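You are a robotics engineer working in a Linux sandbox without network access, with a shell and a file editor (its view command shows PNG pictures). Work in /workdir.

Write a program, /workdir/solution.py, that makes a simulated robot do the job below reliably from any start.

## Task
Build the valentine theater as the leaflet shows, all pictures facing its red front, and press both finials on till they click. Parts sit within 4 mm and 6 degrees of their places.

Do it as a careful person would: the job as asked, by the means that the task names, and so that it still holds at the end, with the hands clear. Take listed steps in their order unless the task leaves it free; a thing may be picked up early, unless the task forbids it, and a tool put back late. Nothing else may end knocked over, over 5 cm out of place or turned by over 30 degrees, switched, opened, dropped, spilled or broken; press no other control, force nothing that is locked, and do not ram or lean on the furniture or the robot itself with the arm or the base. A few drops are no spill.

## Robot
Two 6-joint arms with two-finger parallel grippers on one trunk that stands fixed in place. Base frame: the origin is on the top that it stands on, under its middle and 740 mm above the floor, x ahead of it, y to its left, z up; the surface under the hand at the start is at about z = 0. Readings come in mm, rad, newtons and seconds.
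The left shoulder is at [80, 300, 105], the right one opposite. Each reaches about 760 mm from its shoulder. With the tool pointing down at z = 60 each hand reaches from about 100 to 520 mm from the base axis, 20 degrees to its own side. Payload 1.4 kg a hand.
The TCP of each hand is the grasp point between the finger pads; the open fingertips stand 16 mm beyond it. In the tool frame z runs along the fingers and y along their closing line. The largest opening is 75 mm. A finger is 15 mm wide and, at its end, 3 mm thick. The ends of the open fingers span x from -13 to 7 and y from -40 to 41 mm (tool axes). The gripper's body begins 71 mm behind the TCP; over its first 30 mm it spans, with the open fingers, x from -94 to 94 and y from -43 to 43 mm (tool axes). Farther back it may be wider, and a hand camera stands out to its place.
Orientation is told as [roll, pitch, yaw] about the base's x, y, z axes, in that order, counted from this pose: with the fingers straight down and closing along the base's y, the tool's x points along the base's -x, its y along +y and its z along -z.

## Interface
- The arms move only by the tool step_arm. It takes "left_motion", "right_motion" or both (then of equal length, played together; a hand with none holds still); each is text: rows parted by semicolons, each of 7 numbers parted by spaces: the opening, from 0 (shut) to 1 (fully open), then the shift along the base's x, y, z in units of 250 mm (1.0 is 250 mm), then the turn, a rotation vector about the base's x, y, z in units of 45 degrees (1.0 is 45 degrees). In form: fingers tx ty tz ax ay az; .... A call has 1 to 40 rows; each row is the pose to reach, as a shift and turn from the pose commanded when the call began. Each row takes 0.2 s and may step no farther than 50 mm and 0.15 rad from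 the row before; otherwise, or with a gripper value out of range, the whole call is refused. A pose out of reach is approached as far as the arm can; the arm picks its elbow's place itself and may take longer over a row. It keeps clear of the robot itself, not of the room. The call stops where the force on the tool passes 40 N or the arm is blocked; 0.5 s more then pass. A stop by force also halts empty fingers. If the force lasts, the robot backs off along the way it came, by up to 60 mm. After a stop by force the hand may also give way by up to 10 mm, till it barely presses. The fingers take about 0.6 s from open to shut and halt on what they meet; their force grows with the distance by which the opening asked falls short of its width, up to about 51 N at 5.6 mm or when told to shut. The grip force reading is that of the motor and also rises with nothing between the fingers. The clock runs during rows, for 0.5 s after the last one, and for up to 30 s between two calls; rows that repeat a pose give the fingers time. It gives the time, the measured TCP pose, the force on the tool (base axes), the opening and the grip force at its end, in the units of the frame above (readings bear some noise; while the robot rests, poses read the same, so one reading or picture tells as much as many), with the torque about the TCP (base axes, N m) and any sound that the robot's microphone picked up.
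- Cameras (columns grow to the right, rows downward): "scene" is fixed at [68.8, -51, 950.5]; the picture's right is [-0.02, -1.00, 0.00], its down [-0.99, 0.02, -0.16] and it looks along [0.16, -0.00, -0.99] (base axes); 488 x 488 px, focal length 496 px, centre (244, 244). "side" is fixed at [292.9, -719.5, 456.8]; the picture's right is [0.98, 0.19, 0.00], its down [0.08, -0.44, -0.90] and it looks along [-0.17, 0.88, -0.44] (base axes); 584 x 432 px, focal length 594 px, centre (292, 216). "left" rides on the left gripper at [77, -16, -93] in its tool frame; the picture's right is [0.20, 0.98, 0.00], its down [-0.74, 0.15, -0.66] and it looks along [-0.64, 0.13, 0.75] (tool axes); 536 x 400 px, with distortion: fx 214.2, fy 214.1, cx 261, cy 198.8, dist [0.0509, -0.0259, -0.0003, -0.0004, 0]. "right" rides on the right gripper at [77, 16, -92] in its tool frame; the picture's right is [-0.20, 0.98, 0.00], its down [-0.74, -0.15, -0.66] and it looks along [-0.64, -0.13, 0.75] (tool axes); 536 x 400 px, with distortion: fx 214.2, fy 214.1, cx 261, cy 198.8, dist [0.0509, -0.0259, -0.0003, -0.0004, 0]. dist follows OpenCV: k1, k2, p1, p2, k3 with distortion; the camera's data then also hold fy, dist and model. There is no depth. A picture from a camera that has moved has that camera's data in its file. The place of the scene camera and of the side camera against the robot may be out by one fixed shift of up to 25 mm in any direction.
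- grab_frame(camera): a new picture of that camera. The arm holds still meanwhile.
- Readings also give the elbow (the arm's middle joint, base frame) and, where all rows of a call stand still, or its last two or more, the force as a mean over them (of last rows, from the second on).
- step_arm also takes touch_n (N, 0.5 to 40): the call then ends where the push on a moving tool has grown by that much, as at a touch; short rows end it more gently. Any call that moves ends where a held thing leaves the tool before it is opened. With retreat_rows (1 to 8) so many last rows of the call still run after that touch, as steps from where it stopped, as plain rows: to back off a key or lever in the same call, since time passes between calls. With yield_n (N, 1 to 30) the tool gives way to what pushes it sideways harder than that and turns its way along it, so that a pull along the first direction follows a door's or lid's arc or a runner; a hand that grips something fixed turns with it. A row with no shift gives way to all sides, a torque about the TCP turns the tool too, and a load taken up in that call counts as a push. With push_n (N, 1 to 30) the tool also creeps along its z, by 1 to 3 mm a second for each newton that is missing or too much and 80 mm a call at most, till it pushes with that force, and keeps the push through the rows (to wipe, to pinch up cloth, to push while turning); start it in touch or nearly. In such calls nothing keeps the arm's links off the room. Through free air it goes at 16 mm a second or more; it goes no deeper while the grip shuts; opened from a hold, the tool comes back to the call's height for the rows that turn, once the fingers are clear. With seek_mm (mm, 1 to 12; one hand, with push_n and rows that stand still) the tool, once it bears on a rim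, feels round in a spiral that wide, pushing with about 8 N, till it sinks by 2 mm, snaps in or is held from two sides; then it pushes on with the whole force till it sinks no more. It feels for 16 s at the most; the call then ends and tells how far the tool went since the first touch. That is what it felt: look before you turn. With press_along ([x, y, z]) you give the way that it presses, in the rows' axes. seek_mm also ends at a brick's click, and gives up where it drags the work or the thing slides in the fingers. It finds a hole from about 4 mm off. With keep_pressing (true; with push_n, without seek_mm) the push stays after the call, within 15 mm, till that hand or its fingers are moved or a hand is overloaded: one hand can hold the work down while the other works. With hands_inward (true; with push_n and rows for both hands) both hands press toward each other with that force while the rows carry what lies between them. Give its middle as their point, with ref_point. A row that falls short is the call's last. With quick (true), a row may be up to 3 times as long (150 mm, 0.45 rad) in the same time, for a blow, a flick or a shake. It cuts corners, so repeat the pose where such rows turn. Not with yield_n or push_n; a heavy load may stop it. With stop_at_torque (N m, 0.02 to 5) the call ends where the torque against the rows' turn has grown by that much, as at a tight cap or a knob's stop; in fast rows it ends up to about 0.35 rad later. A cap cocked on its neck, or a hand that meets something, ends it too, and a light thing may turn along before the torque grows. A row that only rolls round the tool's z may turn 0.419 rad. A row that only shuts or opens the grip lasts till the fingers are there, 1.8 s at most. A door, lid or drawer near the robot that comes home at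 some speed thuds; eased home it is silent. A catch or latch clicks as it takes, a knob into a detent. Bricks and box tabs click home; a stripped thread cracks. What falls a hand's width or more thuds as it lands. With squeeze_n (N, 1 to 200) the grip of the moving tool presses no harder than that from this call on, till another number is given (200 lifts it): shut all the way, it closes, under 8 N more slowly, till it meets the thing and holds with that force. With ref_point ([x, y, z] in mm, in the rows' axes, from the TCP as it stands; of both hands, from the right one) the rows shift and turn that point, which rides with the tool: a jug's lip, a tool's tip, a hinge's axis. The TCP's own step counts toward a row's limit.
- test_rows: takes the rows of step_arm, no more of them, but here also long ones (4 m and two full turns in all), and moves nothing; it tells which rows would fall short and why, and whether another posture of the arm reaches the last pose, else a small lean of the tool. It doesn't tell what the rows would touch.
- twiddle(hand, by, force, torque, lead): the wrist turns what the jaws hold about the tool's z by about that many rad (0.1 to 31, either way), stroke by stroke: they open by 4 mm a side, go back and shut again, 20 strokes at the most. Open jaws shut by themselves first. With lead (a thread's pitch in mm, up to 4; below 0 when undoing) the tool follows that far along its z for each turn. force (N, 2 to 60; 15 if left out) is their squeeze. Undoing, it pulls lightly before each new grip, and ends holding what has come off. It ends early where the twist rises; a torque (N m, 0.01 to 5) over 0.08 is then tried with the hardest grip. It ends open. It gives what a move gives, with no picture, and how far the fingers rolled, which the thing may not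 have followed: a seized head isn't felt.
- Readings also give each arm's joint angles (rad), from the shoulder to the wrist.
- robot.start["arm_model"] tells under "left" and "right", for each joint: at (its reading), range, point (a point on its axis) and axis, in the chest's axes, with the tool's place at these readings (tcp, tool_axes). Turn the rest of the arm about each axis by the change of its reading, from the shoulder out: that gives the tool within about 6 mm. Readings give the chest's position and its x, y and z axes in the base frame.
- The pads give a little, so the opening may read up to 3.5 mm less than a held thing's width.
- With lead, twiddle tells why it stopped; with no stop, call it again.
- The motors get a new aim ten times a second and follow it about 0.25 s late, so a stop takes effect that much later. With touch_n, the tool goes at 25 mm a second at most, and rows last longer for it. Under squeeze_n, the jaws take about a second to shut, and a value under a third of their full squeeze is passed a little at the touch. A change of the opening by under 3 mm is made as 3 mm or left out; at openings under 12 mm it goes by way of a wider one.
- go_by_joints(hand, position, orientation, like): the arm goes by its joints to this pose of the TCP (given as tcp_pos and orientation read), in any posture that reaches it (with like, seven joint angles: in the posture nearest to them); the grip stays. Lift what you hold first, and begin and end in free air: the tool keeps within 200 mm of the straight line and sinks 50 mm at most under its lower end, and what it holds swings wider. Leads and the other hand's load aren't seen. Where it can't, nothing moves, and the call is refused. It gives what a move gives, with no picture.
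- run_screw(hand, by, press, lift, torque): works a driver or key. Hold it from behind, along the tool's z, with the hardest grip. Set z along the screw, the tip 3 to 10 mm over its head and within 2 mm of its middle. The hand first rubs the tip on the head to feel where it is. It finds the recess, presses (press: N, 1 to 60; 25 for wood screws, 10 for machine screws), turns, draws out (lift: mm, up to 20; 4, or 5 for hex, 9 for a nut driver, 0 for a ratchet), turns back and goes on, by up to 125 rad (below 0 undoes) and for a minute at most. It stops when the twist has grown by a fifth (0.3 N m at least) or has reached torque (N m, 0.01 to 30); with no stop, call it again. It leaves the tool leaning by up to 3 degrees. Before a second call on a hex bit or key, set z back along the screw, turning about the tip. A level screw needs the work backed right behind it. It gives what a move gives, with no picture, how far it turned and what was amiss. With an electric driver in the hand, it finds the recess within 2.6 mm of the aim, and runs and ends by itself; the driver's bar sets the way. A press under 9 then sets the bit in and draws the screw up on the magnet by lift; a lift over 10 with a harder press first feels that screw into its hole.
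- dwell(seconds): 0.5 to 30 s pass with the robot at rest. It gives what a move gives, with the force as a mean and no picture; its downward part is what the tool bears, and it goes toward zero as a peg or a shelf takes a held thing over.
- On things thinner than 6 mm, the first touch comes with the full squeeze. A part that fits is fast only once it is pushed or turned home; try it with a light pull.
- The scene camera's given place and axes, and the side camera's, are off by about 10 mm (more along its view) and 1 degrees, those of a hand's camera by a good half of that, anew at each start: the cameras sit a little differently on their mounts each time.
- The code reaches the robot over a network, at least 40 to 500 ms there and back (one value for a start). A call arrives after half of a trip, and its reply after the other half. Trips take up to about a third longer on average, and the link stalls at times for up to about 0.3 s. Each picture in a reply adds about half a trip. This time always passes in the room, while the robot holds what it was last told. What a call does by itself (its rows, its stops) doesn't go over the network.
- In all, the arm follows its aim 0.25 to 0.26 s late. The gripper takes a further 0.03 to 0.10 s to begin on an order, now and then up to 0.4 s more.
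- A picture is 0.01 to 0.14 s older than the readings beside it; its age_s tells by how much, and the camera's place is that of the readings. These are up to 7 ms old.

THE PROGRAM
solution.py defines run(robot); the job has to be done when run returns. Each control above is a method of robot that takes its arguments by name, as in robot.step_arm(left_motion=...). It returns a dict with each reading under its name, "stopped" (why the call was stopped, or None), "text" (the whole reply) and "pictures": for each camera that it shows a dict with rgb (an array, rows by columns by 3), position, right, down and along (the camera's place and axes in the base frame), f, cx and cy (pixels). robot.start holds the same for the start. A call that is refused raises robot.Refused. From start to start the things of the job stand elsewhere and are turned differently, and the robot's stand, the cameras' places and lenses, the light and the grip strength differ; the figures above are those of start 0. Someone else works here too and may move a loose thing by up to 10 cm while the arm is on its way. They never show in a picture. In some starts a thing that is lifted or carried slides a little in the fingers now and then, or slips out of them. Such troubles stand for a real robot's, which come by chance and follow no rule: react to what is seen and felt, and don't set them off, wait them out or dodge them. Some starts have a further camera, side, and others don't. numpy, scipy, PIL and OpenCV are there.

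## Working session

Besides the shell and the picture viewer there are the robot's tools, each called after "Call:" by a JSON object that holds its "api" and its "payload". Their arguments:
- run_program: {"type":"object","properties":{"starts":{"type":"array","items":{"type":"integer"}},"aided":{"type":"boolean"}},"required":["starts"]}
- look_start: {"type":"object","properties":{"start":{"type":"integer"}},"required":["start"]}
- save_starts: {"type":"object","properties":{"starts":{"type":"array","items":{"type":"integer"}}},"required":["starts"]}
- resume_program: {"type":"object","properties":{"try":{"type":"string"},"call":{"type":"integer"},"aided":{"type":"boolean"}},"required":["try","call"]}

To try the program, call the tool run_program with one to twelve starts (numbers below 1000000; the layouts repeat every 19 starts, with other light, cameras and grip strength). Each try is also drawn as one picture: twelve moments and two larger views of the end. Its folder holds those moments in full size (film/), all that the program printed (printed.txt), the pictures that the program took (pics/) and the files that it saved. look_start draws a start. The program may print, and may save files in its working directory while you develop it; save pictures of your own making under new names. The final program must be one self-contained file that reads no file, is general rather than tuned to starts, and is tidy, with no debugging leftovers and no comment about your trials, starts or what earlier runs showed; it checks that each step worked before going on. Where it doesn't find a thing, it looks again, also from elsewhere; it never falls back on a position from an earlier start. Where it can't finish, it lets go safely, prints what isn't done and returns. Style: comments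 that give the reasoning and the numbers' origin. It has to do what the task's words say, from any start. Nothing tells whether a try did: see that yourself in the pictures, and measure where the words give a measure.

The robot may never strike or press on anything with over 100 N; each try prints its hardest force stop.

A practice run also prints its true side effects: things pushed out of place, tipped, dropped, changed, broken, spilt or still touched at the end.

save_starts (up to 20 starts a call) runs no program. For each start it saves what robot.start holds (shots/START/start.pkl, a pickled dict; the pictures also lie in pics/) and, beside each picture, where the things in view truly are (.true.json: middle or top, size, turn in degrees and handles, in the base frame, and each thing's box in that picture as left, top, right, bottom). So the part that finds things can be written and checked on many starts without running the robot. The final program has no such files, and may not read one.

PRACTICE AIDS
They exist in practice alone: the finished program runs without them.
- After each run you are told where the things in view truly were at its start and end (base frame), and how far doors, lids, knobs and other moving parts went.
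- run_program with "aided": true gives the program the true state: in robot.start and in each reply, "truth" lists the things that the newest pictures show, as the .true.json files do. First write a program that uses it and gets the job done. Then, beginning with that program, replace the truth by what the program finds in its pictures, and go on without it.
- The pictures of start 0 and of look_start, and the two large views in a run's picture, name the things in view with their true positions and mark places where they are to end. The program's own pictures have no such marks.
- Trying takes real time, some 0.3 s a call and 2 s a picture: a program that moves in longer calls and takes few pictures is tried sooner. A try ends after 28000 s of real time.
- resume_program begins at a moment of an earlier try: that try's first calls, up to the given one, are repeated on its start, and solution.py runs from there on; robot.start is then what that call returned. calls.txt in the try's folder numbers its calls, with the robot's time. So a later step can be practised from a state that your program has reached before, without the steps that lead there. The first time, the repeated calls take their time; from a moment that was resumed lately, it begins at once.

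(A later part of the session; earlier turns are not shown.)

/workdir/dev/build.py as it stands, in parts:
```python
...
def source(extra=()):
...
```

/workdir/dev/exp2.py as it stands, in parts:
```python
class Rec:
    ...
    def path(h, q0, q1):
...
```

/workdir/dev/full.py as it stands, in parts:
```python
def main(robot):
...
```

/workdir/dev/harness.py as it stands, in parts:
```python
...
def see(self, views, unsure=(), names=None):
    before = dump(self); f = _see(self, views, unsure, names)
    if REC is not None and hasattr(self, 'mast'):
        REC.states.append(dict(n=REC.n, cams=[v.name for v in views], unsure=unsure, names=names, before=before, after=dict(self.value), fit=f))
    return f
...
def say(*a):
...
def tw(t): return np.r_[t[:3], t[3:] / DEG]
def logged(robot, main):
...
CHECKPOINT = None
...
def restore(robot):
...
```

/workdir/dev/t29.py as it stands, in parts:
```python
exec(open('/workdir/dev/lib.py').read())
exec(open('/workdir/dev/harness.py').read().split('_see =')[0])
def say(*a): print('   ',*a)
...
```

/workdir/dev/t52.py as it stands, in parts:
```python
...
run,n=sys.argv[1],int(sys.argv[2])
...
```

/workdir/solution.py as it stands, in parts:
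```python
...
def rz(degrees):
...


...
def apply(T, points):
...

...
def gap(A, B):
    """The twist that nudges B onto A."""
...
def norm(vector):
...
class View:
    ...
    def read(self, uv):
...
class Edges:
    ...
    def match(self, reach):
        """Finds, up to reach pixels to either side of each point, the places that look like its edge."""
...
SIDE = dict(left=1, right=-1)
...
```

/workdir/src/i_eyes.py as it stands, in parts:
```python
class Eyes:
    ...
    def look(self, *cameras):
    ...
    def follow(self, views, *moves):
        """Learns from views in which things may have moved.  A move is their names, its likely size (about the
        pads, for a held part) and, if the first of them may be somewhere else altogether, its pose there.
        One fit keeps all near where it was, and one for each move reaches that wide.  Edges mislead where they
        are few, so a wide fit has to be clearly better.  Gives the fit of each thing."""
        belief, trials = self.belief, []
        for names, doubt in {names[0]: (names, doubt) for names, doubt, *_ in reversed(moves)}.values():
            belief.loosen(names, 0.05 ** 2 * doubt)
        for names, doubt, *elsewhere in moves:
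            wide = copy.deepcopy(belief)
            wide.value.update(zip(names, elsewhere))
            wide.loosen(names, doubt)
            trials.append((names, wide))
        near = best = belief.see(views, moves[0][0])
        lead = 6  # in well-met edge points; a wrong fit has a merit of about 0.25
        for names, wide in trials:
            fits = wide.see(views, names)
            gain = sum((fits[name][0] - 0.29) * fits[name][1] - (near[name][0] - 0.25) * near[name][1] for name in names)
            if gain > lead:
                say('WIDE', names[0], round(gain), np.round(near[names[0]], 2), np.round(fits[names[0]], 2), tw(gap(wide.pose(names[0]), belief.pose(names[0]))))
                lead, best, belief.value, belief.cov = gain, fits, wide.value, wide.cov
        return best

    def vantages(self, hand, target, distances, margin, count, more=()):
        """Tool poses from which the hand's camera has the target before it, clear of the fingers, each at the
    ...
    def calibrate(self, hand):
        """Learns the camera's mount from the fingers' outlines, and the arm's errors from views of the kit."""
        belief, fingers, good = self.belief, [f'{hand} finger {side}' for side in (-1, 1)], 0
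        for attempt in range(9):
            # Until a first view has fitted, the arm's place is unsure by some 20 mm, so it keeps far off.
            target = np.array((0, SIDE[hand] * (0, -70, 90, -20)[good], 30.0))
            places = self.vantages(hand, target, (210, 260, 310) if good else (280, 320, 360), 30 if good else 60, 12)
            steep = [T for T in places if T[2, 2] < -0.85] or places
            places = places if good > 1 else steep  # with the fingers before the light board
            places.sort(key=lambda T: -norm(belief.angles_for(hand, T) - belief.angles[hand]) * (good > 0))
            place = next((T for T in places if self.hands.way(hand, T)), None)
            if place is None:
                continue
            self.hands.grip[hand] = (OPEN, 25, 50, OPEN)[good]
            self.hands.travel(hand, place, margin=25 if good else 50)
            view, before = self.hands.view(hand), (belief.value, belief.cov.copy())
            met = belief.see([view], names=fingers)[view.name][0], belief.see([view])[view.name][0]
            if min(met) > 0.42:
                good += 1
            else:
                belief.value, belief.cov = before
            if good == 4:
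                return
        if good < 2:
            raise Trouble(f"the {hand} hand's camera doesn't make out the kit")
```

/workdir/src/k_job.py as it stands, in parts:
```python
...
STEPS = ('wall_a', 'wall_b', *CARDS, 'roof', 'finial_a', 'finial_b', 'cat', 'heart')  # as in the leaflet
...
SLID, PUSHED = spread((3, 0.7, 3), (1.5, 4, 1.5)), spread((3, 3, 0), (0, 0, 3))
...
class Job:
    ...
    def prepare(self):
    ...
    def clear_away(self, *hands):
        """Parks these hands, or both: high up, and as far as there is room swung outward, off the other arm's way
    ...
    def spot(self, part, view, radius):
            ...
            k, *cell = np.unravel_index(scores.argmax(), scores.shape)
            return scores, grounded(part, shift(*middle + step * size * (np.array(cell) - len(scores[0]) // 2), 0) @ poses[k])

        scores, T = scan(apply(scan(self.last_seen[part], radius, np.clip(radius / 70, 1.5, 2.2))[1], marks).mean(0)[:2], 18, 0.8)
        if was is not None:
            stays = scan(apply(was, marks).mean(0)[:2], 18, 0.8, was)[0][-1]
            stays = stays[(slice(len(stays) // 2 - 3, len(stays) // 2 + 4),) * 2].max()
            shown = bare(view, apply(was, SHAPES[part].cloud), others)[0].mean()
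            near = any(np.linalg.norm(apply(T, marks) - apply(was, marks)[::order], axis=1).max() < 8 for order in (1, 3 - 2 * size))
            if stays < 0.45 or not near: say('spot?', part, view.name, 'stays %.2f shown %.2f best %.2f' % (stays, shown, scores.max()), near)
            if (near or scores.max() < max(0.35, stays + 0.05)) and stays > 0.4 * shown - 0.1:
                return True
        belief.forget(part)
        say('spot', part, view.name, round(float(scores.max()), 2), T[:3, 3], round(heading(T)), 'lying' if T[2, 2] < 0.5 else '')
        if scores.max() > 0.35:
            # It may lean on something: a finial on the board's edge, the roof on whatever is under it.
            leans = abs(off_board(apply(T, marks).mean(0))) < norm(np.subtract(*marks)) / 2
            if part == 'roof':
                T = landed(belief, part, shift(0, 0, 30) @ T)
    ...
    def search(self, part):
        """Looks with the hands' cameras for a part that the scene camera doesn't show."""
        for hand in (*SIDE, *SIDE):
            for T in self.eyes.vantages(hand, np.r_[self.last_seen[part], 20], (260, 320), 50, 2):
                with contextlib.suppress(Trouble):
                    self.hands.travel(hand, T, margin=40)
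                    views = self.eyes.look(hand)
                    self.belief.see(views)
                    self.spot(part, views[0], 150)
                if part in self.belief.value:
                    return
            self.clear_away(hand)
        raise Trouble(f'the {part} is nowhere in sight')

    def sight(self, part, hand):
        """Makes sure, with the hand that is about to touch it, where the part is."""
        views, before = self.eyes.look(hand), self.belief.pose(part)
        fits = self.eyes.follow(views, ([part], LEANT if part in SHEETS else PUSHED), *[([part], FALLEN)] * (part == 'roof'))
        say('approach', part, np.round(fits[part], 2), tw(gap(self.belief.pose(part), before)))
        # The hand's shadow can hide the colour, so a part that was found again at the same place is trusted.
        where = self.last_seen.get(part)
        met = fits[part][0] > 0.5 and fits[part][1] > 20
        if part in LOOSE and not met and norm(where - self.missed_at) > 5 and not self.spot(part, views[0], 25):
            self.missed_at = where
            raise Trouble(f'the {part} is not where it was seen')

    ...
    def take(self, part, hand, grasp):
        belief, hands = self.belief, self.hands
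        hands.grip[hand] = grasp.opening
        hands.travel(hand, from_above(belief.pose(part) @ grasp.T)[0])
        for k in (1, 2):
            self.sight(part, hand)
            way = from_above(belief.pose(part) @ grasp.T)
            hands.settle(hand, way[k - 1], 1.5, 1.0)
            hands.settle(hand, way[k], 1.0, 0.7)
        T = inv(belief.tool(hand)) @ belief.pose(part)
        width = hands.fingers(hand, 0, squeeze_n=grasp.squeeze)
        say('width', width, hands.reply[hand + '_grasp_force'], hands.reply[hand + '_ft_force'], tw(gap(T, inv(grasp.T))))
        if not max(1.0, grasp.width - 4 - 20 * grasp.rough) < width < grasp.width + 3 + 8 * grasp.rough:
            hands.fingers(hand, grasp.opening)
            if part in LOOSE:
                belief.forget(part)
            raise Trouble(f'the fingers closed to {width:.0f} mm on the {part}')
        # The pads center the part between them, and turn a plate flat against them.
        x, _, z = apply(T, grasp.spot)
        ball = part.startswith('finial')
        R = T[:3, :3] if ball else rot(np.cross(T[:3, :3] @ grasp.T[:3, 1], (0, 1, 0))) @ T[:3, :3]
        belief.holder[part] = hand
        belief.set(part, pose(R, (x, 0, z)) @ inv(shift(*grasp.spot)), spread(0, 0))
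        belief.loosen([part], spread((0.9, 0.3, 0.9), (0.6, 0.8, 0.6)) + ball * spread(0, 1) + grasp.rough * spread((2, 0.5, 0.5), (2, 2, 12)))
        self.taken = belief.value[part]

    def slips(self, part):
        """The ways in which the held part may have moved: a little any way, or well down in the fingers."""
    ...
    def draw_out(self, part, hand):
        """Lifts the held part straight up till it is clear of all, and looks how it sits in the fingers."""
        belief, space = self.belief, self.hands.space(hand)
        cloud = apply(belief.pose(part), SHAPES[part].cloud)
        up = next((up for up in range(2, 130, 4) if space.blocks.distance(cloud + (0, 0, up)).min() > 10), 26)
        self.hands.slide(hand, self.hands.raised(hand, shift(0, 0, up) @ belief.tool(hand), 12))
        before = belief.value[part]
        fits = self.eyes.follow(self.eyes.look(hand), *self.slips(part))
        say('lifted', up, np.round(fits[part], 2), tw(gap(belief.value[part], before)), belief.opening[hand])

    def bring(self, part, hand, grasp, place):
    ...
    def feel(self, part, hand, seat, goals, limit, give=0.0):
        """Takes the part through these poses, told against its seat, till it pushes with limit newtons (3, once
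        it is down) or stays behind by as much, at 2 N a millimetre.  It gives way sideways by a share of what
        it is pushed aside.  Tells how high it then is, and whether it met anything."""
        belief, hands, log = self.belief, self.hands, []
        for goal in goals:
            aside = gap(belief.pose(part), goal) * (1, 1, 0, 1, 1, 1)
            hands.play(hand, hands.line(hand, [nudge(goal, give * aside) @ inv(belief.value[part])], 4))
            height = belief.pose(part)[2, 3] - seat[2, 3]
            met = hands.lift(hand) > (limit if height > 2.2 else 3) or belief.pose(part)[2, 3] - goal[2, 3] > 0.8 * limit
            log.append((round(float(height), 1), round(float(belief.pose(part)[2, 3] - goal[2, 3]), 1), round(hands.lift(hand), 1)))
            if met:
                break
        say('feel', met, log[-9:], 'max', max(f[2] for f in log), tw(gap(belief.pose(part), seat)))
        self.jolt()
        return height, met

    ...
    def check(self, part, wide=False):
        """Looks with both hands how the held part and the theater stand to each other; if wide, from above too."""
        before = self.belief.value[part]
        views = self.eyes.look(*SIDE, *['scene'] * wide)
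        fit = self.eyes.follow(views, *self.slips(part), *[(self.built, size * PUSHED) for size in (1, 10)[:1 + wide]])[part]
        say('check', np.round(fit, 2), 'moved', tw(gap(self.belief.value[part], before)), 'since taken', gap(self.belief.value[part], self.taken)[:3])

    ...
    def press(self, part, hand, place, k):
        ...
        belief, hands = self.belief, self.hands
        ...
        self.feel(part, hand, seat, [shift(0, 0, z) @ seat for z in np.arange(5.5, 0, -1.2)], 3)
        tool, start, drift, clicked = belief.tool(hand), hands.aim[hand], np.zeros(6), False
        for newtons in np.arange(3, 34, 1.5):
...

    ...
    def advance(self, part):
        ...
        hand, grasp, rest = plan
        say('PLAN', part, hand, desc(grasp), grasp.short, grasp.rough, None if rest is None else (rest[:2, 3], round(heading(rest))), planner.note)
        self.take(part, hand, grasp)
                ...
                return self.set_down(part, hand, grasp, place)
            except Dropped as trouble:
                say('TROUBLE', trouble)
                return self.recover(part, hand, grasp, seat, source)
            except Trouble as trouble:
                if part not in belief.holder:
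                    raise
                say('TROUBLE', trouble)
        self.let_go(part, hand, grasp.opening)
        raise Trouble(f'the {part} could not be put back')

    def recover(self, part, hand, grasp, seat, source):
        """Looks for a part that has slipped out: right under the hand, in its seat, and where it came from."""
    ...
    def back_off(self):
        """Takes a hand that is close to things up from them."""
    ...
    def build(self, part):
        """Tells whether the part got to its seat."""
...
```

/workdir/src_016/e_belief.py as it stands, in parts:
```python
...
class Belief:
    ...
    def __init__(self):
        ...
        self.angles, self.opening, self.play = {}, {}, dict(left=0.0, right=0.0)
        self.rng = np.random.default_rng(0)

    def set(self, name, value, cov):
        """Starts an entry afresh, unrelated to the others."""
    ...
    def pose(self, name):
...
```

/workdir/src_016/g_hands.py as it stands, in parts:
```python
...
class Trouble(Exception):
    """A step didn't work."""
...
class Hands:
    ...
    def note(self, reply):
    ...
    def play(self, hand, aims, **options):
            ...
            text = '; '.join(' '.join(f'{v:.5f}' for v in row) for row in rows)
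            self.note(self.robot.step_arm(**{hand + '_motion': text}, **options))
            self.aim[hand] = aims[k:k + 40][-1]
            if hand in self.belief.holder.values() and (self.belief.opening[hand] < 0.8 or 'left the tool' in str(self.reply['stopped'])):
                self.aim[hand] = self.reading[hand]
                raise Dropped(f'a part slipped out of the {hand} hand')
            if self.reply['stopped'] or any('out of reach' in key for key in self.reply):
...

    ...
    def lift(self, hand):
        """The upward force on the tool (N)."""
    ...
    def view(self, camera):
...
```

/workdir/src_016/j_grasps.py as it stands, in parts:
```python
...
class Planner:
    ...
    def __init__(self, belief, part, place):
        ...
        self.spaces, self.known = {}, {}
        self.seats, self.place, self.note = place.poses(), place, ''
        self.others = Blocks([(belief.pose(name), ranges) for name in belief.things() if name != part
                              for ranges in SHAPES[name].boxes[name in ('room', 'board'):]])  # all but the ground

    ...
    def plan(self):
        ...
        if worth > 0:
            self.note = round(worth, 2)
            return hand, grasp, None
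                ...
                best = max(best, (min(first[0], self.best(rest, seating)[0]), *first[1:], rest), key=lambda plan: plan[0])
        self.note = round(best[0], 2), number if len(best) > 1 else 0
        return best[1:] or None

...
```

```bash
cd /workdir; cat dev/build.py; python3 -m pyflakes --version; python3 -m pycodestyle --version; cat src/c_vision.py src/f_space.py
```

```text
import sys,glob,pickle,base64
def source(extra=()):
    return ''.join(open(f).read() for f in sorted(glob.glob('/workdir/src/[a-z]_*.py')))+''.join('\n\n'+open(f).read() for f in extra)
if __name__=='__main__':
    # build.py [files] [@run:call]  (the checkpoint at that call is embedded for resume_program)
    s=source([a for a in sys.argv[1:] if a[0]!='@'])
    for a in sys.argv[1:]:
        if a[0]=='@':
            run,n=a[1:].split(':'); D=pickle.load(open(glob.glob(f'/workdir/runs/{run}*')[0]+'/log.pkl','rb'))
            s+=f"\nFIRST = {n}\nCHECKPOINT = {base64.b64encode(D['marks'][int(n)][1])!r}\n"
    open('/workdir/solution.py','w').write(s)
# ---------------------------------------------------------------- pictures
# Picture points (uv) are counted from the optical centre and free of distortion, until pixels are read.

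class View:
    """One picture, and where its camera is believed to be (T: the axes right, down and along)."""

    def __init__(self, name, picture):
        self.name = name
        self.image = np.ascontiguousarray(picture['rgb'], np.float32) / 128
        # The darkest twentieth of a well-lit picture is under 70.  In an overexposed one light colours merge.
        self.gain = max(1.0, np.percentile(picture['rgb'], 5) / 70) ** 1.25
        self.blank = minimum_filter(picture['rgb'].min(2), 9) > 240
        self.f = np.array([picture['f'], picture.get('fy', picture['f'])], float)
        self.centre = np.array([picture['cx'], picture['cy']], float) - 0.5
        self.dist = np.array(picture.get('dist', np.zeros(5)), float)
        U, _, V = np.linalg.svd(np.array([picture['right'], picture['down'], picture['along']], float).T)
        self.T = pose(U @ V, picture['position'])

    def project(self, points):
        local = (np.asarray(points, float) - self.T[:3, 3]) @ self.T[:3, :3]
        return local[..., :2] / np.maximum(local[..., 2:], 1e-3) * self.f, local[..., 2]

    def pixels(self, uv):
        x, y = uv[..., 0] / self.f[0], uv[..., 1] / self.f[1]
        k1, k2, p1, p2, k3 = self.dist[:5]
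        r2 = np.minimum(x * x + y * y, 2.9)  # beyond the picture's corners the polynomial would fold back
        gain = 1 + r2 * (k1 + r2 * (k2 + r2 * k3))
        return np.stack([x * gain + 2 * p1 * x * y + p2 * (r2 + 2 * x * x),
                         y * gain + 2 * p2 * x * y + p1 * (r2 + 2 * y * y)], -1) * self.f + self.centre

    def inside(self, uv, rim=1):
        p = self.pixels(uv)
        return ((p > rim) & (p < np.array(self.image.shape[1::-1]) - 1 - rim)).all(-1)

    def shows(self, uv):
        """Whether these points are in the picture, and not in a blank white part of it."""
        inside = self.inside(uv, 4)
        column, row = (self.pixels(uv) * inside[:, None]).astype(int).T
        return inside & ~self.blank[row, column]

    def read(self, uv):
        p = self.pixels(uv).astype(np.float32)
        return cv2.remap(self.image, p[..., 0], p[..., 1], cv2.INTER_LINEAR, borderMode=cv2.BORDER_REPLICATE)


def cast(view, uv, bodies):
    """Depth, colour and the body's number (-1: nothing, -2: unpainted) along the rays through uv.
    bodies: name -> (solids, pose)."""
    rays = np.c_[uv / view.f, np.ones(len(uv))] @ view.T[:3, :3].T
    depth, owner = np.full(len(uv), np.inf), np.full(len(uv), -1)
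    colour = np.tile(np.array(COLOURS['room'], float), (len(uv), 1))
    u, v = np.ascontiguousarray(uv.T)
    for number, (solids, T) in enumerate(bodies.values()):
        eye = (view.T[:3, 3] - T[:3, 3]) @ T[:3, :3]
        for solid in solids:
            corners, z = view.project(apply(T, solid.points))
            if z.max() < 5:
                continue
            low, high = corners.min(0), corners.max(0)
            i = np.flatnonzero((u >= low[0]) & (u <= high[0]) & (v >= low[1]) & (v <= high[1]) | (z.min() < 5))
            if not len(i):
                continue
            normals = solid.normals @ T[:3, :3].T
            slope = rays[i] @ normals.T
            facing = slope < -1e-9
            reach = -(solid.normals @ eye + solid.offsets) / np.where(facing, slope, np.maximum(slope, 1e-9))
            entries = np.where(facing, reach, -np.inf)
            face, entry = entries.argmax(1), entries.max(1)
            hit = (entry > 5) & (entry < np.where(facing, np.inf, reach).min(1)) & (entry < depth[i])
            depth[i[hit]], owner[i[hit]] = entry[hit], (number if solid.painted else -2)
            colour[i[hit]] = (solid.colours * (0.7 + 0.3 * normals[:, 2:]))[face[hit]]  # the light comes from above
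    return depth, colour, owner


HALF = 10  # a profile across an edge has this many half-pixel steps to each side
WINDOW = np.exp(-0.5 * ((np.arange(2 * HALF - 1) - HALF + 1) / 4.8) ** 2).astype(np.float32)


class Edges:
    """Points on the edges of the named bodies that should show in a view, each with the colour steps that the
    model expects across it."""

    def __init__(self, view, bodies, names, spacing=6.0):
        self.view = view
        A, B, body = self.segments(view, bodies, names)
        (a, za), (b, zb) = view.project(A), view.project(B)
        length = np.linalg.norm(b - a, axis=1)
        count = np.where(length > 1.5, np.maximum(1, length // spacing), 0).astype(int)
        line = np.repeat(np.arange(len(a)), count)
        s = (np.arange(len(line)) - np.repeat(np.cumsum(count) - count, count) + 0.5) / count[line]
        uv = a[line] + (b - a)[line] * s[:, None]
        s = s * za[line] / (s * za[line] + (1 - s) * zb[line])  # the same share, in space
        z = za[line] + (zb - za)[line] * s
        across = (b - a)[line, ::-1] * [-1, 1] / length[line, None]
        i = np.flatnonzero(view.shows(uv))
        depth = cast(view, np.r_[uv[i] + 0.02 * across[i], uv[i] - 0.02 * across[i]], bodies)[0]
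        i = i[depth.reshape(2, -1).max(0) > z[i] - 0.4]
        steps = (np.arange(2 * HALF) - HALF + 0.5) / 2
        depth, colour, owner = cast(view, (uv[i, None] + across[i, None] * steps[:, None]).reshape(-1, 2), bodies)
        depth, owner = depth.reshape(-1, 2 * HALF), owner.reshape(-1, 2 * HALF)
        jumps = np.diff(np.log(np.minimum(colour * view.gain, 255) + 25).reshape(-1, 2 * HALF, 3), axis=1)
        # Leave out edges without contrast, those in a crowd, and those that run close behind another thing's outline.
        behind = ((owner != body[line[i], None]) & (depth < z[i, None] - 4))[:, HALF - 5:HALF + 5].any(1)
        sizes = np.linalg.norm(jumps, axis=2)
        keep = (sizes[:, HALF - 1] > 0.13) & ((sizes > 0.1).sum(1) < 5) & ~(owner == -2).any(1) & ~behind
        i, self.contrast = i[keep], sizes[keep, HALF - 1]
        self.uv, self.across, self.line, self.z = uv[i], across[i], line[i], z[i]
        self.body = np.array(list(bodies))[body[self.line]]
        self.points = A[self.line] + (B - A)[self.line] * s[i, None]
        template = gaussian_filter1d(jumps[keep], 2.0, axis=1, mode='constant')  # the lenses blur by about a pixel
        self.template = template / np.sqrt((template ** 2).sum(2) @ WINDOW)[:, None, None]
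        # How many pixels each point goes across its edge for a millimetre along each axis.
        self.pull = np.c_[self.across * view.f, -(self.across * self.uv).sum(1)] / self.z[:, None] @ view.T[:3, :3].T

    @staticmethod
    def segments(view, bodies, names):
        """The ends and body numbers of the edges that face the camera, cut off 30 mm before it."""
        rows = [np.zeros((0, 7))]
        for number, (name, (solids, T)) in enumerate(bodies.items()):
            eye = (view.T[:3, 3] - T[:3, 3]) @ T[:3, :3]
            for solid in solids if name in names else ():
                shown = (solid.normals @ eye + solid.offsets > 0)[solid.edges[:, 2:]].sum(1)
                ends = apply(T, solid.points)[solid.edges[shown == 1 if solid.smooth else shown >= 1, :2]]
                rows.append(np.c_[ends.reshape(-1, 6), np.full(len(ends), number)])
        rows = np.concatenate(rows)
        rows = rows[np.maximum(view.project(rows[:, :3])[1], view.project(rows[:, 3:6])[1]) > 31]
        A, B = rows[:, :3], rows[:, 3:6]
        za, zb = view.project(A)[1][:, None], view.project(B)[1][:, None]
        cut = A + (B - A) * (30 - za) / (zb - za + 1e-9)
        return np.where(za < 30, cut, A), np.where(zb < 30, cut, B), rows[:, 6].astype(int)

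    def moves(self, origin):
        """How far each point goes across its edge for a twist about origin."""
        return np.c_[self.pull, np.cross(self.points - origin, self.pull)]

    def match(self, reach):
        """Finds, up to reach pixels to either side of each point, the places that look like its edge."""
        k = self.middle = int(2 * reach) + 2
        steps = (np.arange(2 * (HALF + k)) - HALF - k + 0.5) / 2
        line = self.uv[:, None] + self.across[:, None] * steps[:, None]
        along = self.across[:, None, ::-1] * [1, -1]
        real = sum(self.view.read(line + along * o) for o in range(-2, 3)) / 5
        level = gaussian_filter1d(real, 4.0, axis=1)[:, HALF:HALF + 2 * k + 1] + 0.2
        real = gaussian_filter1d(np.diff(real, axis=1), 1.2, axis=1)
        windows = np.lib.stride_tricks.sliding_window_view
        dots = np.einsum('nsck,nkc->nsc', windows(real, len(WINDOW), axis=1), (self.template * WINDOW[:, None]).astype(np.float32))
        energy = (windows(real ** 2, len(WINDOW), axis=1) @ WINDOW / level ** 2).sum(2)
        # The likeness is taken on relative steps, which light and colour cast don't change; the place on the
        # plain ones, which don't draw it toward the dark side.
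        likeness = (dots / level).sum(2) / np.sqrt(energy + 0.06 ** 2) * self.view.inside(line[:, HALF:HALF + 2 * k + 1])
        d = dots.sum(2)
        before, here, after = d[:, :-2], d[:, 1:-1], d[:, 2:]
        self.merit = np.pad((here > before) & (here >= after), ((0, 0), (1, 1))) * (likeness > 0.35) * likeness ** 2
        self.offset = np.tile((np.arange(2 * k + 1) - k) / 2, (len(d), 1))
        self.offset[:, 1:-1] += np.clip(0.25 * (after - before) / np.maximum(2 * here - before - after, 1e-6), -0.25, 0.25)

    def pick(self, expected, width):
        """Each point's best match within about width of the expected offset: its offset, and its merit (0 to 1)."""
        merit = self.merit * np.exp(-0.5 * ((self.offset - expected[:, None]) / width) ** 2)
        return self.offset[np.arange(len(merit)), merit.argmax(1)], merit.max(1)

    def search(self, i, J, start, cov, rng):
        """The change of state, likely under cov, that lays most of the points i on matching edges.  J tells how
        the state moves them, start their offsets so far.  Random guesses, ever closer round the best ones."""
        values, vectors = np.linalg.eigh(cov)
        L = vectors * np.sqrt(np.maximum(values, 0))
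        _, sizes, V = np.linalg.svd(J @ L / math.sqrt(len(J)), full_matrices=False)
        sizes = sizes[:int(np.clip((sizes > 0.4).sum(), 1, 8))]
        L = L @ V[:len(sizes)].T
        guesses = np.r_[np.zeros((1, len(sizes))), 1.2 * rng.normal(size=(3000, len(sizes)))]
        width = max(1.0, 0.22 * sizes[0])
        every = slice(None, None, 1 + len(i) // 400)
        for _ in range(6):
            table = gaussian_filter1d(self.merit[i[every]], 2 * width, axis=1, mode='constant') * 5 * width
            table -= table.mean(1, keepdims=True)
            column = np.rint(2 * (guesses @ (J[every] @ L).T + start[every])).astype(int) + self.middle
            gain = table[np.arange(len(table)), np.clip(column, 0, 2 * self.middle)].mean(1) - 0.003 * (guesses ** 2).sum(1)
            guesses = np.repeat(guesses[np.argsort(-gain)[:24]], 40, 0)
            guesses[1:] += rng.normal(size=guesses[1:].shape) * np.minimum(0.5 * width / sizes, 0.6)
            width = max(0.8, 0.7 * width)
        return L @ guesses[0]


def overhead(view, z, xs, ys, step):
    """The picture redrawn as a map of the level z; rows go along x and columns along y."""
    X, Y = np.meshgrid(np.arange(*xs, step), np.arange(*ys, step), indexing='ij')
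    uv, depth = view.project(np.stack([X, Y, np.full(X.shape, z)], -1))
    return view.read(uv) * (view.inside(uv) & (depth > 0))[..., None], X, Y


def red_plates(view, z, size, xs, ys, count):
    """The poses, best first, at which a level red plate of this size may lie at the height z."""
    image, X, Y = overhead(view, z, xs, ys, 3.0)
    r, g, b = np.moveaxis(image + 0.05, -1, 0)
    red = np.clip((r / np.maximum(g, b) - 1.4) / 0.4, 0, 1).astype(np.float32)  # the paint has 2, wood 1.25
    u, v = np.meshgrid(*[np.arange(-135, 136, 3.0)] * 2, indexing='ij')
    best, turn = np.full(red.shape, -1.0), np.zeros(red.shape)
    for degrees in range(-90, 90, 3):
        c, s = math.cos(degrees * DEG), math.sin(degrees * DEG)
        out = np.maximum(np.abs(c * u + s * v) - size[0] / 2, np.abs(c * v - s * u) - size[1] / 2)
        plate, rim = out < 0, (out > 3) & (out < 18)
        score = cv2.filter2D(red, -1, (plate / plate.sum() - rim / rim.sum()).astype(np.float32), borderType=cv2.BORDER_CONSTANT)
        turn[score > best] = degrees
        best = np.maximum(best, score)
    found = []
    while len(found) < count and best.max() > 0.25:
        i = np.unravel_index(best.argmax(), best.shape)
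        found.append(pose(rz(turn[i]), (X[i], Y[i], 0)))
        best[np.hypot(X - X[i], Y - Y[i]) < 45] = 0
    return found


def hue(rgb):
    """What is left of a colour without its brightness."""
    logs = np.log(np.asarray(rgb, np.float32) + 12)
    return logs - logs.mean(-1, keepdims=True)


def bare(view, points, bodies):
    """Whether the bare board or table should show in line with each of these points, and the colour there."""
    uv, depth = view.project(points)
    _, colour, owner = cast(view, uv, bodies)
    return np.isin(owner, [k for k, name in enumerate(bodies) if name in ('board', 'room')]) & view.inside(uv) & (depth > 0), colour


def cover(view, bodies, solids, colour, rests, middle, radius, step):
    """How much of a loose thing's outline shows its colour instead of the ground's (-1 to 1), for each of the
    poses that it can rest in, shifted over a square grid round middle.  bodies is all else, which may hide it
    or have its colour."""
    z = apply(rests[0], np.concatenate([solid.points for solid in solids]))[:, 2].mean()
    rim = int(max(np.abs(solid.points).max() for solid in solids) * 1.7 / step) + 2
    n = int(radius / step) + rim
    image, X, Y = overhead(view, z, *[(c - n * step, c + (n + 0.5) * step) for c in middle[:2]], step)
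    ground, expected = bare(view, np.c_[X.ravel(), Y.ravel(), np.full(X.size, z)], bodies)
    ground, expected = ground.reshape(X.shape), hue(expected).reshape(image.shape)
    change, wanted = hue(128 * image) - expected, hue(COLOURS[colour]) - expected
    change -= np.median(change[ground], axis=0) if ground.any() else 0  # the camera's colour cast
    share = (change * wanted).sum(-1) / np.maximum((wanted ** 2).sum(-1), 1e-3)
    astray = np.linalg.norm(change - share[..., None] * wanted, axis=-1) > 0.2
    # The ground stays under a share of 0.15, and in a pale picture the thing has 0.5.  Glints on the gold are
    # up to 9 mm wide and have the ground's hue; what may be one counts half.
    evidence = (np.clip((share - 0.27) / 0.12, -1, 1) * ~astray * ground).astype(np.float32)
    filled = cv2.morphologyEx(evidence, cv2.MORPH_CLOSE, cv2.getStructuringElement(cv2.MORPH_ELLIPSE, (1 + 2 * round(5 / step),) * 2))
    evidence = np.maximum(evidence, np.minimum(filled, 0.5)) * ground
    eye, outlines = view.T[:3, 3] - (*middle[:2], 0), np.zeros((len(rests), 2 * rim + 1, 2 * rim + 1), np.float32)
    for rest, outline in zip(rests, outlines):
        for solid in solids:
            rays = apply(rest, solid.points) - eye
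            flat = (eye[:2] + rays[:, :2] * (z - eye[2]) / np.minimum(rays[:, 2:], -1)) / step + rim
            cv2.fillConvexPoly(outline, cv2.convexHull(np.rint(16 * flat[:, ::-1]).astype(np.int32)), 1, shift=4)
    return np.array([cv2.filter2D(evidence, -1, outline)[rim:-rim, rim:-rim] for outline in outlines]) / max(1, outlines[0].sum())



# ---------------------------------------------------------------- keeping clear

REACH = np.array([400, 400, 350, 220, 170, 100])  # about how many mm of the hand a radian of each joint moves


def hand_balls(hand, opening):
    """Balls (x, y, z, radius) that cover a hand, in its tool frame."""
    finger = np.c_[FINGER_CLOUD + (0, opening / 2, 0), np.zeros(len(FINGER_CLOUD))]
    return np.r_[finger, finger * (1, -1, 1, 1), PALM_BALLS, [(80, -16 * SIDE[hand], -110, 27)]]


def hand_boxes(hand, opening):
    """Boxes that cover a hand, in its tool frame."""
    cuts = (15.5, 5, -5, -14, -23, -32, -42, -52, -62)
    back, outer = (np.interp(-np.array(cuts[1:]), -FINGER[:, 0], FINGER[:, k]) for k in (1, 4))
    y = -16 * SIDE[hand]
    return [((x, 7), (-w - opening / 2, w + opening / 2), (z1, z0)) for x, w, z0, z1 in zip(back, outer, cuts, cuts[1:])] + [
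        ((-95, 8), (-48, 48), (-92, -59)), ((-95, -10), (-33, 33), (-205, -92)), ((-10, 60), (-25, 25), (-136, -104)),
        ((56, 104), (y - 24, y + 24), (-134, -86))]


class Blocks:
    """A set of boxes, each given as (pose, ranges)."""

    def __init__(self, boxes):
        ranges = np.array([ranges for _, ranges in boxes], float)
        self.axes = np.concatenate([T[:3, :3] for T, _ in boxes], 1).astype(np.float32)
        self.middles = (np.array([T[:3, 3] @ T[:3, :3] for T, _ in boxes]) + ranges.mean(2)).ravel().astype(np.float32)
        self.halves = (np.diff(ranges).ravel() / 2).astype(np.float32)

    def distance(self, points):
        """From each point to the nearest box."""
        out = np.maximum(np.abs(points.reshape(-1, 3).astype(np.float32) @ self.axes - self.middles) - self.halves, 0) ** 2
        return np.sqrt((out[:, 0::3] + out[:, 1::3] + out[:, 2::3]).min(1)).reshape(points.shape[:-1])


class Space:
    """The room that one arm has, with this opening and with the load (points in the tool frame) in its hand.
    Things named in without are left out, and so is the other arm if it is named there."""

    def __init__(self, belief, hand, opening, load=None, without=(), more=()):
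        self.belief, self.hand, self.base = belief, hand, belief.value[hand + ' base']
        self.balls = hand_balls(hand, opening)
        if load is not None:
            self.balls = np.r_[self.balls, np.c_[load, np.zeros(len(load))]]
        other = OTHER[hand]
        boxes = [(belief.pose(name), ranges) for name in belief.things() for ranges in SHAPES[name].boxes
                 if name not in without and belief.holder.get(name) != hand]
        boxes += [belief.mast, (belief.value[other + ' base'], ((-65, 65), (-65, 65), (-105, 50))), *more]
        if other not in without:
            links = belief.links(other)
            boxes += [(belief.tool(other), ranges) for ranges in hand_boxes(other, belief.opening[other])]
            boxes += [(pose(getattr(links, link), start), LINK_BOXES[link])
                      for link, start in (('upper', links.shoulder), ('fore', links.elbow), ('last', links.wrist))]
        self.blocks = Blocks(boxes)
        self.own = Blocks([(np.eye(4), LINK_BOXES['upper'])]), Blocks([(self.base, ((-65, 65), (-65, 65), (-105, 50)))])

    def clearance(self, Q):
        """The least distance to anything, for each row of true joint angles."""
        L = Links(self.base, np.atleast_2d(Q))
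        hand = L.tcp[:, None] + self.balls[:, :3] @ L.R.transpose(0, 2, 1)
        arm = np.stack([L.knuckle, L.knuckle - 55 * L.last[..., 0], (L.shoulder + L.elbow) / 2]
                       + [L.elbow + (L.wrist - L.elbow) * share for share in (0, 0.25, 0.5, 0.75, 1)], 1)
        near = np.minimum.reduce([self.blocks.distance(hand), self.own[1].distance(hand),
                                  self.own[0].distance((hand - L.shoulder[:, None]) @ L.upper)])
        return np.minimum((near - self.balls[:, 3]).min(1), self.blocks.distance(arm).min(1) - 48)

    def rating(self, tools):
        """How well the arm can take these tool poses: the least leeway of its joints, and the least clearance."""
        Q = np.array([solve(self.base, T) for T in tools])
        free = min(leeway(q - self.belief.value[self.hand + ' joints']) for q in Q)
        return free, float(self.clearance(Q).min()) if free > 0 else 0.0

    def route(self, start, goal, margin):
        """Joint angles (as read) to go through from start to goal, or None.  Two trees grow toward each other.
        Near either end, where the hand is among things, it is enough not to come closer than it is there."""
        offset = self.belief.error(self.hand, goal) / 2 + self.belief.error(self.hand, start) / 2
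        ends, rng = np.array([start, goal]), self.belief.rng
        least = 0.75 * self.clearance(ends + offset)

        def free(a, b):
            """How far from a to b the way is clear, as a share."""
            shares = np.linspace(0, 1, 2 + int(norm((b - a) * REACH) / 9))[1:]
            for k in range(0, len(shares), 12):
                Q = a + (b - a) * shares[k:k + 12, None]
                needed = np.minimum(margin, (least + 0.1 * np.linalg.norm((Q[:, None] - ends) * REACH, axis=2)).min(1))
                bad = np.flatnonzero(self.clearance(Q + offset) < needed)
                if len(bad):
                    return max(0, k + bad[0] - 1) / len(shares)
            return 1.0

        def grow(tree, toward):
            nearest = min(tree, key=lambda way: norm((way[-1] - toward) * REACH))
            share = free(nearest[-1], toward)
            if share > 0:
                tree.append(nearest + [nearest[-1] + (toward - nearest[-1]) * share])
            return share

        trees = [[start]], [[goal]]
        way = [start, goal] if free(start, goal) == 1 else None
        for k in range(0 if way else 600):
            first, second = trees[k % 2], trees[1 - k % 2]
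            near = first[rng.integers(len(first))][-1]
            if k % 3 == 0:  # upward is where there most often is room
                toward = solve(self.base, nudge(Links(self.base, near).tool(), np.r_[rng.normal((0, 0, 90), 40), rng.normal(0, 0.15, 3)]))
            else:
                toward = near + (second[0][0] - near) * rng.uniform(0, 0.6) + rng.normal(size=6) * rng.uniform(0.05, 0.5)
            if grow(first, np.clip(toward, LIMITS[:, 0] + 0.04, LIMITS[:, 1] - 0.04)) > 0 and grow(second, first[-1][-1]) == 1:
                way = trees[0][-1] + trees[1][-1][-2::-1]
                break
        if way is None:
            return None
        short = [way.pop(0)]
        while way:
            k = next(k for k in range(len(way) - 1, -1, -1) if k == 0 or free(short[-1], way[k]) == 1)
            short, way = short + [way[k]], way[k + 1:]
        return short
python3.13: No module named pyflakes
python3.13: No module named pycodestyle
```

```bash
cd /workdir; python3 - <<'EOF'
def sub(f,a,b):
    s=open(f).read(); assert s.count(a)==1,(f,a,s.count(a)); open(f,'w').write(s.replace(a,b))
f='src/k_job.py'
sub(f,"""            near = any(np.linalg.norm(apply(T, marks) - apply(was, marks)[::order], axis=1).max() < 8 for order in (1, 3 - 2 * size))
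            if stays < 0.45 or not near: say('spot?', part, view.name, 'stays %.2f shown %.2f best %.2f' % (stays, shown, scores.max()), near)
""","""            twins = [was, was @ pose(rz(180))]  # the roof looks the same either way round
            near = any(np.linalg.norm(apply(T, marks) - apply(twin, marks), axis=1).max() < 8 for twin in twins)
            if stays < 0.45 or not near: say('spot?', part, view.name, 'stays %.2f shown %.2f best %.2f' % (stays, shown, scores.max()), near)  #dev
""")
sub(f,"""        views, before = self.eyes.look(hand), self.belief.pose(part)
""","""        views = self.eyes.look(hand)
        before = self.belief.pose(part)  #dev
""")
sub(f,"""        before = belief.value[part]
        fits = self.eyes.follow(self.eyes.look(hand), *self.slips(part))
        say('lifted', up, np.round(fits[part], 2), tw(gap(belief.value[part], before)), belief.opening[hand])
""","""        before = belief.value[part]  #dev
        self.eyes.follow(self.eyes.look(hand), *self.slips(part))
        say('lifted', up, np.round(self.eyes.fits[part], 2), tw(gap(belief.value[part], before)), belief.opening[hand])
""")
sub(f,"""        belief, hands, log = self.belief, self.hands, []
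""","""        belief, hands = self.belief, self.hands
        log = []  #dev
""")
sub(f,"""round(hands.lift(hand), 1)))
""","""round(hands.lift(hand), 1)))  #dev
""")
sub(f,"""        before = self.belief.value[part]
        views = self.eyes.look(*SIDE, *['scene'] * wide)
        fit = self.eyes.follow(views, *self.slips(part), *[(self.built, size * PUSHED) for size in (1, 10)[:1 + wide]])[part]
        say('check', np.round(fit, 2),""","""        before = self.belief.value[part]  #dev
        views = self.eyes.look(*SIDE, *['scene'] * wide)
        self.eyes.follow(views, *self.slips(part), *[(self.built, size * PUSHED) for size in (1, 10)[:1 + wide]])
        say('check', np.round(self.eyes.fits[part], 2),""")
sub(f,"""            except Dropped as trouble:
                say('TROUBLE', trouble)
                return self.recover(part, hand, grasp, seat, source)
            except Trouble as trouble:
                if part not in belief.holder:
                    raise
                say('TROUBLE', trouble)
""","""            except Dropped as trouble:
                self.report(trouble)
                return self.recover(part, hand, grasp, seat, source)
            except Trouble as trouble:
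                if part not in belief.holder:
                    raise
                self.report(trouble)
""")
sub(f,"""                say('TROUBLE', trouble)
                self.back_off()
        return part in self.built""","""                self.report(trouble)
                self.back_off()
        return part in self.built

    @staticmethod
    def report(trouble):
        say('trouble', trouble)
        print(f'Setback: {trouble}.')


def run(robot):
    job = Job(robot)
    try:
        job.prepare()
        for part in STEPS:
            # Up to the roof, each part would shut out the one before it; what comes after stands by itself.
            if not job.build(part) and 'roof' not in job.built:
                break
            say('cpu', round(time.process_time()))
        job.clear_away()
    except Trouble as trouble:
        job.report(trouble)
    missing = [part for part in STEPS if part not in job.built]
    print('Not in place: ' + ', '.join(missing) if missing else 'The theater is built.')
""")
sub(f,"planner.note)","planner.note)")
sub('src/i_eyes.py',"""        return best

    def vantages""","""        self.fits = best  #dev
        return best

    def vantages""")
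f='src/j_grasps.py'
sub(f,"""        self.seats, self.place, self.note = place.poses(), place, ''
""","""        self.seats, self.place = place.poses(), place
""")
sub(f,"self.note = round(worth, 2)","self.note = round(worth, 2)  #dev")
sub(f,"number if len(best) > 1 else 0","number if len(best) > 1 else 0  #dev")
sub('src/e_belief.py',"""        self.rng = np.random.default_rng(0)
""","""        self.mast = None  # the scene camera's stand, as a box to keep clear of
        self.rng = np.random.default_rng(0)
""")
sub('dev/harness.py',"hasattr(self, 'mast')","self.mast is not None")
sub('src/g_hands.py',"""            self.note(self.robot.step_arm(**{hand + '_motion': text}, **options))
""","""            try:
                self.note(self.robot.step_arm(**{hand + '_motion': text}, **options))
            except self.robot.Refused as refusal:
                raise Trouble(f'a move of the {hand} hand was refused: {refusal}') from refusal
""")
open('dev/full.py','w').write('''main = run
if True:
    _Job = Job
    def main_(robot):
        global Job
        if CHECKPOINT:
            J = restore(robot); J.prepare = lambda: None
            Job = type('Job', (_Job,), {'__new__': lambda cls, robot: J})
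        main(robot)
def run(robot):
    logged(robot, main_)
''')
open('dev/final.py','w').write('''import sys,re,ast
sys.path.insert(0,'/workdir/dev')
from build import source
s=''.join(l for l in source().splitlines(True) if not l.rstrip().endswith('#dev') and not re.match(r'\\s*(say|mark)\\(',l))
tree=ast.parse(s)
# names that are set and never read, or read and never set
import builtins
for fn in [n for n in ast.walk(tree) if isinstance(n,ast.FunctionDef)]:
    names=[n for n in ast.walk(fn) if isinstance(n,ast.Name)]
    st={n.id for n in names if isinstance(n.ctx,ast.Store)}|{a.arg for a in fn.args.args}; ld={n.id for n in names if isinstance(n.ctx,ast.Load)}
    if st-ld-{'_','self'}: print('unused in',fn.name,st-ld-{'_','self'})
allst={n.id for n in ast.walk(tree) if isinstance(n,ast.Name) and isinstance(n.ctx,ast.Store)}|{n.arg for n in ast.walk(tree) if isinstance(n,ast.arg)}|{n.name for n in ast.walk(tree) if isinstance(n,(ast.FunctionDef,ast.ClassDef,ast.ExceptHandler))}|{(n.asname or n.name) for n in ast.walk(tree) if isinstance(n,ast.alias)}
ld={n.id for n in ast.walk(tree) if isinstance(n,ast.Name) and isinstance(n.ctx,ast.Load)}|{n.attr for n in ast.walk(tree) if isinstance(n,ast.Attribute) and isinstance(n.ctx,ast.Load)}
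print('undefined',{n.id for n in ast.walk(tree) if isinstance(n,ast.Name) and isinstance(n.ctx,ast.Load)}-allst-set(dir(builtins)))
print('never read',{n for n in allst if n and n not in ld})
print('attributes never read',{n.attr for n in ast.walk(tree) if isinstance(n,ast.Attribute) and isinstance(n.ctx,ast.Store)}-ld)
print(len(s.splitlines()),'lines, longest',max(map(len,s.splitlines())),'over 130:',sum(len(l)>130 for l in s.splitlines()))
open(sys.argv[1] if len(sys.argv)>1 else '/workdir/solution.py','w').write(s)
''')
EOF
python3 dev/final.py tmp/final.py; python3 dev/build.py dev/harness.py dev/full.py; python3 -c "import solution"; cat dev/t52.py | head -3
```

```text
unused in calibrate {'attempt'}
unused in press {'start'}
undefined set()
never read {'attempt', '__init__', '_', 'run', 'itertools'}
attributes never read set()
1911 lines, longest 166 over 130: 31
exec(open('/workdir/dev/lib.py').read())
run,n=sys.argv[1],int(sys.argv[2])
D=load(run); print([ (k,v[0]) for k,v in D['marks'].items()][:30])
```

```bash
cd /workdir; sed -i 's/for attempt in range(9):/for _ in range(9):/' src/i_eyes.py; sed -i '/^import itertools$/d' src/a_geom.py; sed -i 's/tool, start, drift, clicked = belief.tool(hand), hands.aim\[hand\], np.zeros(6), False/tool, drift, clicked = belief.tool(hand), np.zeros(6), False/' src/k_job.py; python3 dev/final.py tmp/final.py; python3 dev/build.py dev/harness.py dev/full.py; python3 -c "import solution"
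```

```text
undefined set()
never read {'_', '__init__', 'run'}
attributes never read set()
1910 lines, longest 166 over 130: 31
```

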